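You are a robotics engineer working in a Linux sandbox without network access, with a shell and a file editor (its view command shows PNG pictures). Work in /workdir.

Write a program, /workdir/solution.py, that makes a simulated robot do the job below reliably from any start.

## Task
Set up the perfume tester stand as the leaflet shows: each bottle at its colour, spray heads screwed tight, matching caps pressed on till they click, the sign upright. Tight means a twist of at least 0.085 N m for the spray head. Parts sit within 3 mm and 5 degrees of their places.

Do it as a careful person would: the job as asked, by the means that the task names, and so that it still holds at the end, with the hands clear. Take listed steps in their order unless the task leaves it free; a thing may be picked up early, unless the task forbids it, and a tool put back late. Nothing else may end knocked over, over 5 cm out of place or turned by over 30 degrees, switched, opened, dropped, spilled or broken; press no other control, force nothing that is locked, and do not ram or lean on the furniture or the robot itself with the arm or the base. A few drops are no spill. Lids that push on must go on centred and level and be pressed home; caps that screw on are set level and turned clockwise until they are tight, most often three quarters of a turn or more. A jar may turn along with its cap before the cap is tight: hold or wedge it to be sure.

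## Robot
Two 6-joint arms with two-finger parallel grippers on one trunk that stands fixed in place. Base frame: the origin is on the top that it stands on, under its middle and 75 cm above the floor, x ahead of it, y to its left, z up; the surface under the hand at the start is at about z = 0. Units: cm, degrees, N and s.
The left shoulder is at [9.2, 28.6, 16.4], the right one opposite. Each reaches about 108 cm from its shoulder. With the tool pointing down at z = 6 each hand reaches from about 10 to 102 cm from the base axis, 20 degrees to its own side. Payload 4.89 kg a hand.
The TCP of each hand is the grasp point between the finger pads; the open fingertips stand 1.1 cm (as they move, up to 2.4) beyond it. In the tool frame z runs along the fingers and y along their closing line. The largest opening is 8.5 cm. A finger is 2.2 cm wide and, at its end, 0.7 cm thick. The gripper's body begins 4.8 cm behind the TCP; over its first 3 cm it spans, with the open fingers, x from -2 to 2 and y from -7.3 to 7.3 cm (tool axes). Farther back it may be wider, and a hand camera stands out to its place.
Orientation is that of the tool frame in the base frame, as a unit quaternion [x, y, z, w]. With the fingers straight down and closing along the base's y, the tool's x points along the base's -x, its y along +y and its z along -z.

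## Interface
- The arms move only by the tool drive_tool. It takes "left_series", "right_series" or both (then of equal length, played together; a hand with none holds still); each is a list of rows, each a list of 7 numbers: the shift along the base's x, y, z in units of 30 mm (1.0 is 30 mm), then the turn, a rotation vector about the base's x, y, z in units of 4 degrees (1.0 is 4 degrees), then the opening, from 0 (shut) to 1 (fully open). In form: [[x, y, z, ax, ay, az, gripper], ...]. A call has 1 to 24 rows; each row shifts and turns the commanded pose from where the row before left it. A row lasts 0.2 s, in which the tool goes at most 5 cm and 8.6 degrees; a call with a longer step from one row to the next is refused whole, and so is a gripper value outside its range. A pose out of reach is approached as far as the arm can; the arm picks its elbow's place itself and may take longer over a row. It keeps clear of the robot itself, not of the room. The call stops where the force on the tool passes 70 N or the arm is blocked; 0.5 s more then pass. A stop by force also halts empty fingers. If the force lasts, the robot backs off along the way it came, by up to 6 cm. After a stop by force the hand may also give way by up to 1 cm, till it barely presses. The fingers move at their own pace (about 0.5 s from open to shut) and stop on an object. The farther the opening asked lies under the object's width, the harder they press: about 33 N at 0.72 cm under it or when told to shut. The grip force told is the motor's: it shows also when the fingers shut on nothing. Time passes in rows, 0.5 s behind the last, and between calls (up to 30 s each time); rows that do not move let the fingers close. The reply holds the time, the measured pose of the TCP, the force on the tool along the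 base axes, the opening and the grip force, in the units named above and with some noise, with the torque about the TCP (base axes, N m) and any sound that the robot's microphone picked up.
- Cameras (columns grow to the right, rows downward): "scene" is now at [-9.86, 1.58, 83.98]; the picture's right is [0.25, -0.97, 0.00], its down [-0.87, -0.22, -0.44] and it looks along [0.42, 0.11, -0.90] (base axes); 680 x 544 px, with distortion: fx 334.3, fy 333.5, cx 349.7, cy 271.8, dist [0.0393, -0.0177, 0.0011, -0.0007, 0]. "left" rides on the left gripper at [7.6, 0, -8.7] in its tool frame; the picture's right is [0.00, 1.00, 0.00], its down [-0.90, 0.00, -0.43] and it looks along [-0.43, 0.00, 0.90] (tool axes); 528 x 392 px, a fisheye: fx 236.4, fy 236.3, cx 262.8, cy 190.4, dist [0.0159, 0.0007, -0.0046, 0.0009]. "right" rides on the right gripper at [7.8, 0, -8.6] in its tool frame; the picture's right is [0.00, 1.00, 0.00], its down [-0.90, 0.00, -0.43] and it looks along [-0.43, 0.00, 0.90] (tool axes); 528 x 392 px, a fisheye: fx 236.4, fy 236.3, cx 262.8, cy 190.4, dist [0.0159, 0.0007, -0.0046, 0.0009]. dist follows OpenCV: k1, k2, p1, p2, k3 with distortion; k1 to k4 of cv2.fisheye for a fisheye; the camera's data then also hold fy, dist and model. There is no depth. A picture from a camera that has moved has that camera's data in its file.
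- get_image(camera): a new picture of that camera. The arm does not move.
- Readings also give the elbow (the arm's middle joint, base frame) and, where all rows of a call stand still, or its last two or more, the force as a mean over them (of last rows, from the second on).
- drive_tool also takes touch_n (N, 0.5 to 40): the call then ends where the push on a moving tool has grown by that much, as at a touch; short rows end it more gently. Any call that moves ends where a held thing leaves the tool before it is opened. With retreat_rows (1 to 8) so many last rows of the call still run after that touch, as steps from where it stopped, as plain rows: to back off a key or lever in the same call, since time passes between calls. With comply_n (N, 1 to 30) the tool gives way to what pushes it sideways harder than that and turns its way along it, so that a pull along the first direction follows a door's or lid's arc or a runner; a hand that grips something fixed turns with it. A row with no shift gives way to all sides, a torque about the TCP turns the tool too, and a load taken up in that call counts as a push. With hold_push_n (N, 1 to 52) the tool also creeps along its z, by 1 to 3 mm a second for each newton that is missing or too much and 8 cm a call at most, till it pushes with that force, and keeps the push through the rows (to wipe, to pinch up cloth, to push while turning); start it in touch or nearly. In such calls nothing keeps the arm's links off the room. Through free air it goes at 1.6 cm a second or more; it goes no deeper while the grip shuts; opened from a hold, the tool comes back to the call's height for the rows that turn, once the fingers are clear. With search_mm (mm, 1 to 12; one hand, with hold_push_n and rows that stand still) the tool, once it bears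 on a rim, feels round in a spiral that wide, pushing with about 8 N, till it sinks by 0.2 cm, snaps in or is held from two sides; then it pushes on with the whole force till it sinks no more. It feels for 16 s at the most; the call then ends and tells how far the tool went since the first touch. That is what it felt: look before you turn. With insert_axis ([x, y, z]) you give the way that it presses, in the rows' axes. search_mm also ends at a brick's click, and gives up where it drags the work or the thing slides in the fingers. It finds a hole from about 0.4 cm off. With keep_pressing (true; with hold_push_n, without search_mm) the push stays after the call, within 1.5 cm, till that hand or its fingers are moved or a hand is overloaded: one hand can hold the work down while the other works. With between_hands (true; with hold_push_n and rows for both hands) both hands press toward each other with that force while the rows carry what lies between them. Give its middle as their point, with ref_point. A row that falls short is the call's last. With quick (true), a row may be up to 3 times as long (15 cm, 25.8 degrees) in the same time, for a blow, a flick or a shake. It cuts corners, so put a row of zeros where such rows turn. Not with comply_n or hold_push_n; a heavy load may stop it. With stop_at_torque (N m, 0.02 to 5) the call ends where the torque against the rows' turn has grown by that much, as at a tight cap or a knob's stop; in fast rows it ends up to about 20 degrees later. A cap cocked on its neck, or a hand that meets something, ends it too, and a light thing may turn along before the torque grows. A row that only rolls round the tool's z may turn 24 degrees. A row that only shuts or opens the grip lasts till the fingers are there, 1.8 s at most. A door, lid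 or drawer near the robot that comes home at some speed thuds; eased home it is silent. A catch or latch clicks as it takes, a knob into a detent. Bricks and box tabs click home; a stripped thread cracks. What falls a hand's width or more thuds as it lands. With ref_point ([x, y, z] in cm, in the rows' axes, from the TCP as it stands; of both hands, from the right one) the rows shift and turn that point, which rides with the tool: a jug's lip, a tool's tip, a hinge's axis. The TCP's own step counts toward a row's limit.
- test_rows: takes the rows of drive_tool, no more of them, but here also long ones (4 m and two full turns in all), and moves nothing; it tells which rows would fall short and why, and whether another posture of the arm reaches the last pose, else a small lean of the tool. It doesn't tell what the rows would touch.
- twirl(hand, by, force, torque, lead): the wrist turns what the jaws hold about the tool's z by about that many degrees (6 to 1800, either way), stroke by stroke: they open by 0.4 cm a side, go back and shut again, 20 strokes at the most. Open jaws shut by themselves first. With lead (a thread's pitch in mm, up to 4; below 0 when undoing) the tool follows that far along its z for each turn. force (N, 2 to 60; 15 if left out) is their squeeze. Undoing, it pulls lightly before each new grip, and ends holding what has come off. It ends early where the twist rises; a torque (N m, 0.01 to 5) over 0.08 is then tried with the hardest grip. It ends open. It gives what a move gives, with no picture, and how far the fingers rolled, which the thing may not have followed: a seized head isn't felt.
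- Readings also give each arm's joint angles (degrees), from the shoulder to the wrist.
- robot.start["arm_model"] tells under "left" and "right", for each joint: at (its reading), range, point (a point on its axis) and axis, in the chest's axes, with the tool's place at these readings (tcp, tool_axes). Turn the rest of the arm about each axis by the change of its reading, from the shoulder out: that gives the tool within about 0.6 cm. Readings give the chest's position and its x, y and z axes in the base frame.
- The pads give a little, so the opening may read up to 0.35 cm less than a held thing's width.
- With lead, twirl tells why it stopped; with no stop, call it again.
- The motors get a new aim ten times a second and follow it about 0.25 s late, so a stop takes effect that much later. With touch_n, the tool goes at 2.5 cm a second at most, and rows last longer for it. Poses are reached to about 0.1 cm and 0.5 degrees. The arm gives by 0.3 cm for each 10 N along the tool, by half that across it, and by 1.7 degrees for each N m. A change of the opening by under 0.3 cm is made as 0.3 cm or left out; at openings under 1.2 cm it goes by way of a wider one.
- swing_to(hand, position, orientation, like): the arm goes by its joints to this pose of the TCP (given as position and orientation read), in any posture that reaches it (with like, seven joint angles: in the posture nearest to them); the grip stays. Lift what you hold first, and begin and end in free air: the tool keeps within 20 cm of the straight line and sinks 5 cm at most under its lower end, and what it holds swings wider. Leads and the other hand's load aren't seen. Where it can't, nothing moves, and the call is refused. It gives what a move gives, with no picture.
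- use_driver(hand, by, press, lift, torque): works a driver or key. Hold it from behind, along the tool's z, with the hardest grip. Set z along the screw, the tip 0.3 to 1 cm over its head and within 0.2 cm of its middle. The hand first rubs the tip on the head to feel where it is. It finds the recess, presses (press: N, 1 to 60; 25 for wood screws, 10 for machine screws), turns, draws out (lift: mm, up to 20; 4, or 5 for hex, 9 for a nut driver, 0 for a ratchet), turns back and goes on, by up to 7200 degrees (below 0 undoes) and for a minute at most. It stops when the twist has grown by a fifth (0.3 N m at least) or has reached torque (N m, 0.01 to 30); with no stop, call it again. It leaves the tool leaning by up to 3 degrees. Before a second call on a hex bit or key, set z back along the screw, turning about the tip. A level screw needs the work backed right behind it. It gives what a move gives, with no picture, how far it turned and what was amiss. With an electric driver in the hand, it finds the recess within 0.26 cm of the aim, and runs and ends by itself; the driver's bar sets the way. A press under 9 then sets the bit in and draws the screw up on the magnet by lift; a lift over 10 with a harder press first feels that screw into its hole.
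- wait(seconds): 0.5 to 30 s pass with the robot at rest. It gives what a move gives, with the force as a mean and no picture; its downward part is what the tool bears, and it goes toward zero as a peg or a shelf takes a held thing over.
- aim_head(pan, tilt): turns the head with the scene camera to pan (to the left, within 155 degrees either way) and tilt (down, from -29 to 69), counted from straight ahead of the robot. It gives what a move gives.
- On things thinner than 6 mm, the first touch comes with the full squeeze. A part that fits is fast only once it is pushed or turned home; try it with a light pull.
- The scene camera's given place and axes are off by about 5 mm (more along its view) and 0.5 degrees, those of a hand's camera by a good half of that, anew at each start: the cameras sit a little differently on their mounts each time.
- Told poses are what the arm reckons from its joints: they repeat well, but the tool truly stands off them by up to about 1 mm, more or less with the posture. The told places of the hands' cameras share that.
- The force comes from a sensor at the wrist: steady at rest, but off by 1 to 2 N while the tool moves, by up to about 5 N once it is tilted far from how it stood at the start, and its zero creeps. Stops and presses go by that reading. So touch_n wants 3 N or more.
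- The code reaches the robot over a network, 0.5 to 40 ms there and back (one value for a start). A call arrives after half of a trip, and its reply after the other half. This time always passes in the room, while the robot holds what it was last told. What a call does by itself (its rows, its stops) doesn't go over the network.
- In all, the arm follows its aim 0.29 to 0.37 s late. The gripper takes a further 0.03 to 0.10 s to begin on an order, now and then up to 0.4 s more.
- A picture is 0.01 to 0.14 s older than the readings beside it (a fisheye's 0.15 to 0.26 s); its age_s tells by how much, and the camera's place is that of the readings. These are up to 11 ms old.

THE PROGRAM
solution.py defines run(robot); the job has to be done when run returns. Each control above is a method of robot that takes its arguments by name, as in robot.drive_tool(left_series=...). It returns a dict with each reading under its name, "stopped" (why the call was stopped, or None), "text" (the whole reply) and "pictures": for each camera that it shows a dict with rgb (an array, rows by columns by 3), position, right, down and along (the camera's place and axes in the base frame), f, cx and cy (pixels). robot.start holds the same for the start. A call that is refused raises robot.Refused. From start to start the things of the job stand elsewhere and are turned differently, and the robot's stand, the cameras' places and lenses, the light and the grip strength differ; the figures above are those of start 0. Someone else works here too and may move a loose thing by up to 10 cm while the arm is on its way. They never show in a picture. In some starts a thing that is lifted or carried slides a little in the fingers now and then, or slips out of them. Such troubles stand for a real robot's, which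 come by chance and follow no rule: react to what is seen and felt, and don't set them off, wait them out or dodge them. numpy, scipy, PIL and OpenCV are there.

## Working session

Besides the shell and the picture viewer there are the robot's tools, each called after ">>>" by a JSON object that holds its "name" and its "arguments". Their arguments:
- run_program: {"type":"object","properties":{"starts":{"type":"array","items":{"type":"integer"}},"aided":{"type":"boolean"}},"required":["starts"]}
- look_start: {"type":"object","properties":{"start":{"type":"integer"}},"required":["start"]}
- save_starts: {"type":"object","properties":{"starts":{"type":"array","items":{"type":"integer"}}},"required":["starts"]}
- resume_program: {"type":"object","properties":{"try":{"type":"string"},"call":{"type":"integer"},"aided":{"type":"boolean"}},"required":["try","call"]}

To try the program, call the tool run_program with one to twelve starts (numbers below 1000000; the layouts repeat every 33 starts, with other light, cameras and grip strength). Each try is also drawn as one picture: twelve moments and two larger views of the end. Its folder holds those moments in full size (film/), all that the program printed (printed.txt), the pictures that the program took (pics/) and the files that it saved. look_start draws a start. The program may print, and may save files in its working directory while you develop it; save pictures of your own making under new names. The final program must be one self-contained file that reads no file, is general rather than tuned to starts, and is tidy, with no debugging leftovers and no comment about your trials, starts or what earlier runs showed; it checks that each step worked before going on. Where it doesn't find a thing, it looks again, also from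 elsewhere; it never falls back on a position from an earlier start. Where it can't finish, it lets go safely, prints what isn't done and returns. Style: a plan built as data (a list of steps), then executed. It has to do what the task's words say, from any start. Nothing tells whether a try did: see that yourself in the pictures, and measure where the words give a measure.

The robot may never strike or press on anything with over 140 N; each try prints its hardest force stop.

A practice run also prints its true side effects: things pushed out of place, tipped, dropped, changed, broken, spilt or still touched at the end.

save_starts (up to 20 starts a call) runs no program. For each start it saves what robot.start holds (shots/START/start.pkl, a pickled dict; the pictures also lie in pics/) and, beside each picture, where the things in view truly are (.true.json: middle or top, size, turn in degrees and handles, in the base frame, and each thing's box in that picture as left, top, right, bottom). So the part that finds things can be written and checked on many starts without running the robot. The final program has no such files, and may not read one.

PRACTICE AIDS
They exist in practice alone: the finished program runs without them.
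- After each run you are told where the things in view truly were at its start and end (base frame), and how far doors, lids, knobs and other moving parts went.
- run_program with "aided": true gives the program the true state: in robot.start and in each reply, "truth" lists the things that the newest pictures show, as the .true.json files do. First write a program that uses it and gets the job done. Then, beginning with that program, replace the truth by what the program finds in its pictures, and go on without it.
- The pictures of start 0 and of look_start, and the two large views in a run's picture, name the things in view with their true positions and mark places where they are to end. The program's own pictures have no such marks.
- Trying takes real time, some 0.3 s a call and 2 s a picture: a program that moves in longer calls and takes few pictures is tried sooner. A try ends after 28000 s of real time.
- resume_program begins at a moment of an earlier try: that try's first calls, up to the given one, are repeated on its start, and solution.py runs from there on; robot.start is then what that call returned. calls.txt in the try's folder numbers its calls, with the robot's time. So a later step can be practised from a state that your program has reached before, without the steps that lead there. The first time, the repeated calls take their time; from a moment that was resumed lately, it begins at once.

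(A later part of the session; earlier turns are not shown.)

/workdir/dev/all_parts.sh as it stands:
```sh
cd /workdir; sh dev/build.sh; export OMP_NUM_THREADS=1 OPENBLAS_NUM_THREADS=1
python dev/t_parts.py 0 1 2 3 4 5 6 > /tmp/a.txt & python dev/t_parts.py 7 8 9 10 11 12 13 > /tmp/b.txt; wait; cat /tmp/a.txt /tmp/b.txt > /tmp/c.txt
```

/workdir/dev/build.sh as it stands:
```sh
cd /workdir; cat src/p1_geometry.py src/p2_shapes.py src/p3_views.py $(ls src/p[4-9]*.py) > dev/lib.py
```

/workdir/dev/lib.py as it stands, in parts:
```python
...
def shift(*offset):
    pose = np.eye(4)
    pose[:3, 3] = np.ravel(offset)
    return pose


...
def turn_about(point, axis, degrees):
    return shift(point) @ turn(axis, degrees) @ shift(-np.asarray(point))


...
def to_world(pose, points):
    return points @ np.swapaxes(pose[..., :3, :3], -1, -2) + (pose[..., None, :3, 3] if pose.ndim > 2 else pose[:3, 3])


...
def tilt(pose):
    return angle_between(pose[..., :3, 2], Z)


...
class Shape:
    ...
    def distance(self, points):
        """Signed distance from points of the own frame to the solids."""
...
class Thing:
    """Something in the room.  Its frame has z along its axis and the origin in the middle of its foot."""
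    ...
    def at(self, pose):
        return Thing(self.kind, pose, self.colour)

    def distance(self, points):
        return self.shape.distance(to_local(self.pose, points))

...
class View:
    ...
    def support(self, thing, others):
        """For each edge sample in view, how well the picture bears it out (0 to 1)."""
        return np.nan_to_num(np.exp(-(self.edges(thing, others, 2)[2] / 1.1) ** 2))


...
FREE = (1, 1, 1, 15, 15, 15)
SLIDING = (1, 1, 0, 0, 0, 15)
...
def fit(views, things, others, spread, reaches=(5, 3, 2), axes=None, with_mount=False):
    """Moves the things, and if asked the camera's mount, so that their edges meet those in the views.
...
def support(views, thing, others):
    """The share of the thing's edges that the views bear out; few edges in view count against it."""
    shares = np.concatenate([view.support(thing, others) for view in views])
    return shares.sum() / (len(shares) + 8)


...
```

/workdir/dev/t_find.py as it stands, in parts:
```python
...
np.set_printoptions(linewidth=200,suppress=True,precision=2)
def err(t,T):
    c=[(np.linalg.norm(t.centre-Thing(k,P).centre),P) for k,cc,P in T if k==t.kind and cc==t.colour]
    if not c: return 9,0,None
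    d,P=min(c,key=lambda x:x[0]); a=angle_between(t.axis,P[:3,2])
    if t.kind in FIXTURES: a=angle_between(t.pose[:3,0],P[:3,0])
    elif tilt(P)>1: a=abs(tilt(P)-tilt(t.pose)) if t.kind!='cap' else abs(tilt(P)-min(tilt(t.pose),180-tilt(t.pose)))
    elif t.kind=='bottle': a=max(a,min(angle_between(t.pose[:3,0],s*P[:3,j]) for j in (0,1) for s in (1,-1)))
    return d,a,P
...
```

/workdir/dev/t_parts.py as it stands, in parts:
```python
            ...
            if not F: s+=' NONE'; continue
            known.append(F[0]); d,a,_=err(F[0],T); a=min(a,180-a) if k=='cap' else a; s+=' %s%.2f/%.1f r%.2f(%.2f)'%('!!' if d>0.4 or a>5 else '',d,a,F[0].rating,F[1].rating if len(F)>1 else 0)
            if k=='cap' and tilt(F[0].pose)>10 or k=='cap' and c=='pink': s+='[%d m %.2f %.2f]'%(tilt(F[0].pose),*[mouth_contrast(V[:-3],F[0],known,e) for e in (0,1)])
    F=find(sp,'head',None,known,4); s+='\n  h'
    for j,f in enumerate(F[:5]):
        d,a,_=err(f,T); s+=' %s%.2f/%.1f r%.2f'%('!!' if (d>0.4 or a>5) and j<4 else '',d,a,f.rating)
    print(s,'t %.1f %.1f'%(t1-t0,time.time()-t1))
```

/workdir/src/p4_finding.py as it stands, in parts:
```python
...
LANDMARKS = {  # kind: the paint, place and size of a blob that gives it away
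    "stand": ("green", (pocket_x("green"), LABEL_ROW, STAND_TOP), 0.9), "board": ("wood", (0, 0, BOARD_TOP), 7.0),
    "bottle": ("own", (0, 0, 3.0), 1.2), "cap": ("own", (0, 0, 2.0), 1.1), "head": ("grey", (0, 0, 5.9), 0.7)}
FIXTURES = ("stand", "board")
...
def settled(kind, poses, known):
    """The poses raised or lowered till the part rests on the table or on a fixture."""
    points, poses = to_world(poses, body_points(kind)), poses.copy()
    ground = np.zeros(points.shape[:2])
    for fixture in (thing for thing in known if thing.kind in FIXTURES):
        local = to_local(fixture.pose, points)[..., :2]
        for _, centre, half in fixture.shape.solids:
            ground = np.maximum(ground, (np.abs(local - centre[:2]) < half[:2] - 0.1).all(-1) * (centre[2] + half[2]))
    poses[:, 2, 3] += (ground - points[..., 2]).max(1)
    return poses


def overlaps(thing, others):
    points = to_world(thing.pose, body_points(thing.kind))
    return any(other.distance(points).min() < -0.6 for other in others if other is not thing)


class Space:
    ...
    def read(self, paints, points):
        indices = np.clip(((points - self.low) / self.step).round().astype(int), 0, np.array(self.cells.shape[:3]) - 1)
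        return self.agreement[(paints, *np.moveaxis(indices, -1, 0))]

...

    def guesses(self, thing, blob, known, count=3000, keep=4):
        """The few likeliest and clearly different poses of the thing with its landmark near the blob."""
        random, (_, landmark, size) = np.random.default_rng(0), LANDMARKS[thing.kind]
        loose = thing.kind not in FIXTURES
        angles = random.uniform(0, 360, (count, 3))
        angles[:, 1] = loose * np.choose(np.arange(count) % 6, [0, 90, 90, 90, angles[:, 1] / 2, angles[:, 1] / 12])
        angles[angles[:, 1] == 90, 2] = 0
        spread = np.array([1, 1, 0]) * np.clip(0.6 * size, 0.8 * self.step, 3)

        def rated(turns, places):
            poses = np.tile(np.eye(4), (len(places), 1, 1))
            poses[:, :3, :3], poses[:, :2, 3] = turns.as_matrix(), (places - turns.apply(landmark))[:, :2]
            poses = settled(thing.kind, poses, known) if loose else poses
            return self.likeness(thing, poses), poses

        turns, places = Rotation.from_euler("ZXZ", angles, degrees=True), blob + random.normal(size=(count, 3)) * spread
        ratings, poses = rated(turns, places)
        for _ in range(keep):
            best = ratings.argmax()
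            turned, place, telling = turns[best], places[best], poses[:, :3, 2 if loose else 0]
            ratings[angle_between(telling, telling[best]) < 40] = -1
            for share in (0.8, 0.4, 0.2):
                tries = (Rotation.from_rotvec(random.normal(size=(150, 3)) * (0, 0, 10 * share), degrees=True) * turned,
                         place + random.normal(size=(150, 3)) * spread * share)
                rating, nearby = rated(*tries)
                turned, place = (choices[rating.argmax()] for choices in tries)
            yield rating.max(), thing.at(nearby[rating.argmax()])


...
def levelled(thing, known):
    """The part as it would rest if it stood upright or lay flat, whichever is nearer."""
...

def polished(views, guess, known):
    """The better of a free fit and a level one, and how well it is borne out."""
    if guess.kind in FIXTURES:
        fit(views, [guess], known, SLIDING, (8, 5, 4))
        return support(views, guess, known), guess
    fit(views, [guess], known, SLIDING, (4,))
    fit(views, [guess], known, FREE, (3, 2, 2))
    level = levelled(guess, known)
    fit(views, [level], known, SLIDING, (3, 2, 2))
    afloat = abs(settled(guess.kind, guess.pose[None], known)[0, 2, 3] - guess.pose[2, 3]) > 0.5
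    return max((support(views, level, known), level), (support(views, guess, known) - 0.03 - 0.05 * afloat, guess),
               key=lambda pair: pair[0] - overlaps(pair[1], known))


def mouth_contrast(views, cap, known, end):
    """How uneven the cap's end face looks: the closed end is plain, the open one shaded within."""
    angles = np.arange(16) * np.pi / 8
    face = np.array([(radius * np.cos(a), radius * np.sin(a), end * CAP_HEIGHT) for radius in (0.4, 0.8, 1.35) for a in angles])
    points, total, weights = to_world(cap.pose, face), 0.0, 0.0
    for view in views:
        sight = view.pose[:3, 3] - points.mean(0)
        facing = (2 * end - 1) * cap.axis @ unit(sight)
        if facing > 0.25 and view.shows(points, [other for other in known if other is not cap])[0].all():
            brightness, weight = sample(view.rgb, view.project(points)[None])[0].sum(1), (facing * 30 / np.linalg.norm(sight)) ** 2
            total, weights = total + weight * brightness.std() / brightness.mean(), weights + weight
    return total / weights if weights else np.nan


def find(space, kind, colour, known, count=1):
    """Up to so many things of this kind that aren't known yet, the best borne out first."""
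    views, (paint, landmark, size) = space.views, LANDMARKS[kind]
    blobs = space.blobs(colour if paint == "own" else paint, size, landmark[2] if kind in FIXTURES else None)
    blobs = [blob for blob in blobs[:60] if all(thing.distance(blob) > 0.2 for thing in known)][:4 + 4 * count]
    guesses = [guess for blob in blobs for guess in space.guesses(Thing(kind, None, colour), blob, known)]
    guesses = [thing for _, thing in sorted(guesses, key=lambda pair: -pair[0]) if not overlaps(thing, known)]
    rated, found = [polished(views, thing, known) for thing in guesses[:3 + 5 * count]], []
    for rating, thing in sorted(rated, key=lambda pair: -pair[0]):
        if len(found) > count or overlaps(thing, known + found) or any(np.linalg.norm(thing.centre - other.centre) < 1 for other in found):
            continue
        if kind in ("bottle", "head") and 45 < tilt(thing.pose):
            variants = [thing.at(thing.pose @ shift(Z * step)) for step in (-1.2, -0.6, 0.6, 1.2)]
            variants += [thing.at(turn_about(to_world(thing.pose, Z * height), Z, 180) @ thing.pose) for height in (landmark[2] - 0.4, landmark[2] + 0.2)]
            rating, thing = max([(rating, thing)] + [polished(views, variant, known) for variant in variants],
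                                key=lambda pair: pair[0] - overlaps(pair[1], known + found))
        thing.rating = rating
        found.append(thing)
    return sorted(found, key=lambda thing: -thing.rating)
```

View /workdir/view/a.png

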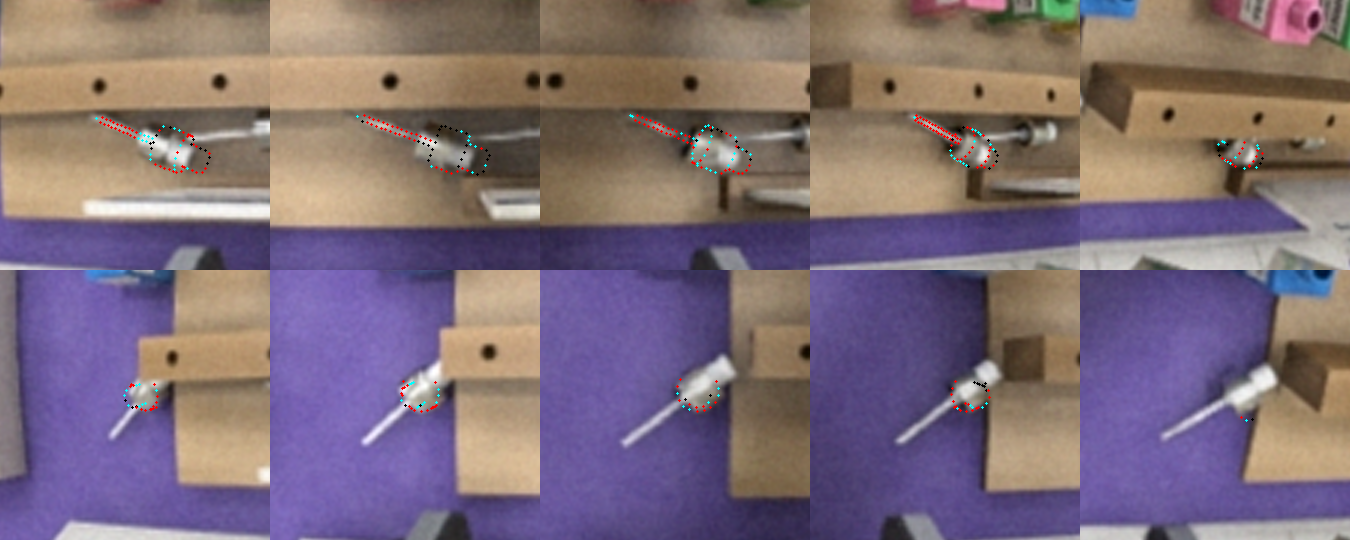

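```bash
cd /workdir && python - <<'EOF'
p='/workdir/src/p4_finding.py'; s=open(p).read()
s=s.replace("""    poses[:, 2, 3] += (ground - points[..., 2]).max(1)
""","""    poses[:, 2, 3] += np.maximum((ground - points[..., 2]).max(1), -poses[:, 2, 3])
""")
s=s.replace("def guesses(self, thing, blob, known, count=3000, keep=4):","def guesses(self, thing, blob, known, keep=4):")
s=s.replace("""        angles = random.uniform(0, 360, (count, 3))
""","""        count = 3000 if loose else 15000
        angles = random.uniform(0, 360, (count, 3))
""")
s=s.replace("np.clip(0.6 * size, 0.8 * self.step, 3)","max(0.7 * size, 0.8 * self.step)")
s=s.replace("for share in (0.8, 0.4, 0.2):","for share in (0.8, 0.4, 0.2, 0.1):")
s=s.replace("yield rating.max(), thing.at(nearby[rating.argmax()])","yield thing.at(nearby[rating.argmax()])")
a=s.index("def polished"); b=s.index("def mouth_contrast")
s=s[:a]+'''def polished(views, guess, known):
    """The best of a free fit, a level one, and fits from further along the axis or turned round."""
    def rated(thing):
        fit(views, [thing], known, FREE, (3, 2, 2))
        level = levelled(thing, known)
        fit(views, [level], known, SLIDING, (3, 2, 2))
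        afloat = abs(settled(thing.kind, thing.pose[None], known)[0, 2, 3] - thing.pose[2, 3]) > 0.5
        return [(support(views, level, known) - overlaps(level, known), level),
                (support(views, thing, known) - overlaps(thing, known) - 0.03 - 0.05 * afloat, thing)]

    options = rated(guess)
    rating, thing = max(options, key=lambda option: option[0])
    if thing.kind != "cap" and tilt(thing.pose) > 45 and rating > 0.3:
        middle = to_world(thing.pose, np.array(LANDMARKS[thing.kind][1]))
        for pose in (*(thing.pose @ shift(Z * step) for step in (-1.2, -0.6, 0.6, 1.2)), turn_about(middle, Z, 180) @ thing.pose):
            options += rated(thing.at(pose))
    return max(options, key=lambda option: option[0])


'''+s[b:]
a=s.index("def find(")
s=s[:a]+'''def find(space, kind, colour, known, count=1):
    """Up to so many things of this kind that aren't known yet, with how well each is borne out."""
    views, (paint, landmark, size) = space.views, LANDMARKS[kind]
    blobs = space.blobs(colour if paint == "own" else paint, size, landmark[2] if kind in FIXTURES else None)
    blobs = [blob for blob in blobs[:60] if all(thing.distance(blob) > 0.2 for thing in known)][:2 + 3 * count]
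    guesses = [guess for blob in blobs for guess in space.guesses(Thing(kind, None, colour), blob, known)]
    rated, found = [], []
    for guess in (guess for guess in guesses if not overlaps(guess, known)):
        fit(views, [guess], known, SLIDING, (8, 5, 4) if kind in FIXTURES else (4, 2))
        rated.append((support(views, guess, known), guess))
    rated.sort(key=lambda option: -option[0])
    if kind not in FIXTURES:
        rated = sorted((polished(views, guess, known) for _, guess in rated[:2 + 2 * count]), key=lambda option: -option[0])
    for rating, thing in rated:
        if not any(np.linalg.norm(thing.centre - other.centre) < 1 or overlaps(thing, [other]) for _, other in found):
            found.append((rating, thing))
    return found


'''
open(p,'w').write(s)
p='/workdir/dev/t_find.py'; s=open(p).read()
s=s.replace("def err(","""_find=find
def find(*a):
    F=_find(*a)
    for r,t in F: t.rating=r
    return [t for _,t in F]
def err(""")
open(p,'w').write(s)
p='/workdir/dev/t_parts.py'; s=open(p).read()
s=s.replace("if k=='cap' and tilt(F[0].pose)>10 or k=='cap' and c=='pink'","if k=='cap' and 10<tilt(F[0].pose)<170")
s=s.replace("s+=' %s%.2f/%.1f r%.2f(%.2f)'%('!!' if d>0.4 or a>5 else '',d,a,","s+=' %s%.2f(%.2f)'%('!!%.1f/%.0f '%(d,a) if d>0.3 or a>3 else '',")
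s=s.replace("s+=' %s%.2f/%.1f r%.2f'%('!!' if (d>0.4 or a>5) and j<4 else '',d,a,f.rating)","s+=' %s%.2f'%('!!%.1f/%.0f '%(d,a) if (d>0.3 or a>3) and j<4 else '',f.rating)")
s=s.replace("'\\n  '+k[0]","' |'+k[0]").replace("'\\n  h'","' |h'")
open(p,'w').write(s)
EOF
sh dev/all_parts.sh; cat /tmp/c.txt | cut -c1-230
```

```text
33 sign 0.09/0.2 r0.70 |b 0.56(0.30) 0.56(0.22) 0.66(0.39) 0.57(0.24) |c 0.66(0.40) 0.73(0.00) 0.79(0.00) 0.70(0.32) |h 0.71 0.67 0.60 0.57 0.34 t 1.5 12.5
34 sign 0.09/0.3 r0.66 |b 0.51(0.37) 0.65(0.00) 0.68(0.21) 0.51(0.20) |c 0.82(0.44) 0.79(0.00)[90 m 0.06 0.22] 0.79(0.32) 0.79(0.00) |h 0.64 0.63 0.61 !!0.2/6 0.52 0.30 t 1.5 12.3
35 sign 0.13/0.2 r0.75 |b 0.61(0.32) 0.44(0.00) 0.70(0.41) 0.58(0.23) |c 0.79(0.37) 0.76(0.32) 0.78(0.00)[89 m nan 0.23] 0.70(0.43) |h 0.75 0.67 0.63 0.62 0.41 t 1.5 13.7
36 sign 0.10/0.1 r0.77 |b 0.61(0.31) 0.58(0.22) 0.67(0.19) 0.62(0.20) |c 0.73(0.45) 0.69(0.00) 0.83(0.00) 0.75(0.00) |h 0.76 0.73 0.61 0.60 0.39 t 1.5 13.0
39 sign 0.23/0.0 r0.71 |b 0.63(0.00) 0.49(0.27) 0.69(0.25) 0.56(0.26) |c 0.75(0.51) 0.60(0.37) 0.76(0.00)[16 m nan 0.02] 0.77(0.38) |h 0.70 0.66 0.64 0.62 0.39 t 1.8 12.8
40 sign 0.19/0.2 r0.64 |b 0.56(0.42) 0.58(0.00) 0.61(0.39) 0.62(0.43) |c 0.76(0.45) 0.69(0.00) 0.84(0.00) 0.76(0.35) |h 0.71 0.70 0.63 0.62 0.34 t 2.0 15.0
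42 sign 0.13/0.3 r0.84 |b 0.61(0.44) 0.57(0.36) 0.65(0.27) 0.63(0.36) |c 0.72(0.50) 0.81(0.00) 0.83(0.42) 0.75(0.26) |h 0.80 0.66 0.64 0.63 0.43 t 2.0 15.3
43 sign 0.10/0.4 r0.75 |b 0.59(0.40) 0.64(0.00) 0.61(0.24) 0.54(0.20) |c 0.76(0.42) 0.78(0.00) 0.79(0.00)[90 m nan 0.25] 0.72(0.00) |h 0.71 0.63 0.61 0.60 0.36 t 2.2 15.0
44 sign 0.10/0.2 r0.78 |b 0.65(0.43) 0.61(0.00) 0.66(0.00) 0.60(0.00) |c 0.73(0.53) 0.78(0.00) 0.80(0.00) 0.72(0.00) |h 0.75 0.60 !!0.4/6 0.60 0.60 0.37 t 2.1 14.7
50 sign 0.16/0.1 r0.83 |b 0.67(0.38) 0.63(0.00) 0.70(0.39) 0.61(0.25) |c 0.76(0.60) 0.80(0.00) 0.82(0.00)[89 m nan 0.23] 0.77(0.00) |h 0.70 0.65 0.63 !!0.4/4 0.57 0.40 t 2.1 14.1
54 sign 0.16/0.5 r0.68 |b 0.57(0.29) 0.55(0.36) 0.59(0.29) 0.56(0.00) |c 0.76(0.44) 0.78(0.29) 0.77(0.00) 0.73(0.29) |h 0.67 0.65 0.64 0.60 t 1.9 14.1
61 sign 0.19/0.6 r0.80 |b 0.62(0.37) 0.60(0.00) 0.68(0.00) 0.65(0.00) |c 0.74(0.50) 0.79(0.00) 0.80(0.00)[90 m nan 0.21] 0.70(0.00) |h 0.72 0.71 0.65 0.60 0.38 t 1.9 15.1
62 sign 0.19/0.1 r0.68 |b 0.62(0.35) 0.61(0.00) 0.64(0.36) 0.59(0.24) |c 0.71(0.49) 0.76(0.00) 0.74(0.41) 0.73(0.00) |h 0.73 0.61 0.60 0.60 0.36 t 2.2 14.5
65 sign 0.15/0.3 r0.76 |b 0.59(0.36) 0.60(0.00) 0.63(0.39) 0.66(0.43) |c 0.76(0.47) 0.78(0.00) 0.78(0.00) 0.70(0.00) |h 0.64 0.58 0.56 0.55 0.41 t 2.1 15.3
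```

```bash
cd /workdir && sed -n 1,200p dev/exp6.py | cut -c1-220 | head -60; ls runs; tail -12 runs/009_start0/printed.txt | cut -c1-330; tail -5 runs/009_start0/calls.txt | cut -c1-200
```

```text
import numpy as np, pickle, time
from scipy.spatial.transform import Rotation as Rot
A=np.array
def down(yaw=0,lean=0,laz=0):
    R=Rot.from_euler('z',yaw,degrees=True).as_matrix()@np.diag([-1.,1,-1])
    ax=np.array([-np.sin(np.radians(laz)),np.cos(np.radians(laz)),0])
    return Rot.from_rotvec(ax*np.radians(lean)).as_matrix()@R
def ik(h,R,p):
    s=1 if h=='left' else -1; B=A([6,42*s,16.39]); z=R[:,2]; W=p-24.2*z-B
    ph=np.arctan2(W[1],W[0])+s*np.arcsin(13.4/np.hypot(*W[:2])); n=A([-np.sin(ph),np.cos(ph),0]); e=np.cross(z,n); e/=np.linalg.norm(e)
    return np.degrees(np.arctan2(np.cross(-e,R[:,0])@-z,-e@R[:,0]))
class Bot:
    def __init__(s,robot):
        s.r=robot; s.last=robot.start; s.grip={'left':1.0,'right':1.0}; s.log=[]; s.t0=time.time()
    def pose(s,h): return A(s.last[h+'_position'],float),Rot.from_quat(s.last[h+'_orientation']).as_matrix()
    def show(s,h,tag=''):
        r=s.last; keys={'time','stopped','text','truth','pictures','chest position','chest axes','head pan, tilt'}
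        ex=[l[:110] for l in r['text'].split('\n') if not l.startswith(('left','right','time','chest','head pan'))]
        print(tag,'t',r['time'],r[h+'_position'],(Rot.from_matrix(s.pose(h)[1]@np.diag([-1.,1,-1])).as_euler('zxy',degrees=True)).round(1),'F',r[h+'_force'],'T',r[h+'_torque'],'w',r[h+'_width'],r[h+'_grip_force'],ex,'wal
    def drive(s,h,rows,**kw):
        for i in range(0,len(rows),24):
            s.last=s.r.drive_tool(**{h+'_series':[[float(x) for x in r] for r in rows[i:i+24]]},**kw)
            if s.last['stopped']: break
        return s.last
    def move(s,h,p,R=None,g=None,step=4.0,astep=7.0,still=0,**kw):
        p0,R0=s.pose(h); p=A(p,float)
        if R is None: R=R0
        if g is not None: s.grip[h]=g
        d=p-p0; ax=np.cross(R0[:,2],R[:,2]); an=np.arctan2(np.linalg.norm(ax),R0[:,2]@R[:,2]); ax=ax/(np.linalg.norm(ax)+1e-12)*an
        a0,a1=ik(h,R0,p0),ik(h,R,p)
        if abs(a1)>174: print('LIMIT',a1)
        def at(u):
            Q=Rot.from_rotvec(ax*u).as_matrix()@R0; P=p0+d*u
            return Q@Rot.from_euler('z',ik(h,Q,P)-(a0+(a1-a0)*u),degrees=True).as_matrix()
        n=max(1,int(np.ceil(np.linalg.norm(d)/step)))
        while 1:
            Q=[at(k/n) for k in range(n+1)]; rv=[Rot.from_matrix(b@a.T).as_rotvec(degrees=True) for a,b in zip(Q,Q[1:])]
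            if np.linalg.norm(rv,axis=1).max()<astep and (n>1 or abs(a1-a0)<90): break
            n+=1
        return s.drive(h,[list(d/n/3)+list(r/4)+[s.grip[h]] for r in rv]+[[0]*6+[s.grip[h]]]*still,**kw)
    def hold(s,h,n=2,g=None,**kw):
        if g is not None: s.grip[h]=g
        return s.drive(h,[[0]*6+[s.grip[h]]]*n,**kw)
    def snap(s,cam,tag='',names=()):
        r=s.r.get_image(camera=cam); s.log.append((s.last,cam,r))
        for t in r.get('truth',[]):
            if any(n in t['name'] for n in names): print('   truth',len(s.log)-1,t['name'],t['centre'],t['yaw'],t['tilt'],t['foot_top_z'])
        return r
def run(robot):
  try: go(robot)
  finally: pickle.dump((robot.start,b.log,T),open('log.pkl','wb'))
T=[]
def go(robot):
    global b
    b=Bot(robot); h='left'; S=lambda t:b.show(h,t); S('start'); b.grip[h]=0.5
    yaw=-179.4; Rs=Rot.from_euler('z',yaw,degrees=True).as_matrix(); c=A([27.582,-17.653,0])
    pk=A([24.32,-16.48,0]); R=down(yaw+90)
    # torque check
    b.move(h,pk+[0,0,10.3],R,0.45,still=2); b.hold(h,1,0.0); b.hold(h,4); S('grip')
    for k in range(4):
003_start0
004_start0
005_start0
006_start0
007_start0
008_start0
009_start0
010_start33
010_start34
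010_start35
010_start36
011_start39
011_start40
011_start42
011_start43
011_start44
011_start50
011_start54
011_start61
011_start62
011_start65
   truth 7 yellow tester cap [24.3, -16.6, 9.3] 35.0 0 [7.4, 11.2]
push30 t 187.8 [24.37, -16.52, 13.54] [-89.5  -0.1  -0.2] F [-2.7, 5.9, 30.2] T [0.31, 0.21, -0.1] w 0.0 23.2 [] wall 43 []
   truth 8 yellow tester cap [24.3, -16.6, 9.3] 35.0 0 [7.4, 11.2]
push45 t 189.5 [24.37, -16.51, 13.53] [-89.6  -0.2  -0.3] F [-4.1, 7.0, 45.6] T [0.42, 0.26, -0.16] w 0.0 23.1 [] wall 47 []
   truth 9 yellow tester cap [24.3, -16.6, 9.3] 35.0 0 [7.4, 11.2]
grip t 193.6 [24.33, -16.48, 11.65] [-89.7   0.1  -0.1] F [0.7, -0.2, 0.4] T [0.01, 0.09, 0.01] w 3.23 32.8 [] wall 52 []
pull t 195.2 [24.34, -16.47, 11.72] [-89.7   0.1  -0.1] F [0.9, -0.7, -0.1] T [0.08, 0.14, 0.01] w 3.23 32.4 [] wall 54 []
pull t 196.9 [24.34, -16.45, 11.83] [-89.7   0.1  -0.1] F [0.9, -0.9, 0.1] T [0.11, 0.13, 0.01] w 3.23 32.8 [] wall 57 []
pull t 198.6 [24.33, -16.44, 11.99] [-89.7   0.1  -0.1] F [1.0, -0.2, -0.1] T [0.04, 0.14, 0.03] w 3.23 32.8 [] wall 59 []
pull t 200.2 [24.34, -16.46, 12.09] [-89.7   0.1  -0.1] F [0.9, -0.7, -0.3] T [0.1, 0.12, 0.01] w 3.23 32.5 [] wall 61 []
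   truth 10 blue ocean tester [24.3, -16.5, 5.0] -179.0 0 [1.2, 8.8]
   truth 10 yellow tester cap [24.3, -16.6, 9.7] 35.0 0 [7.8, 11.6]
90 195.2 s drive_tool
91 196.9 s drive_tool
92 198.6 s drive_tool
93 200.2 s drive_tool
94 200.2 s get_image
```

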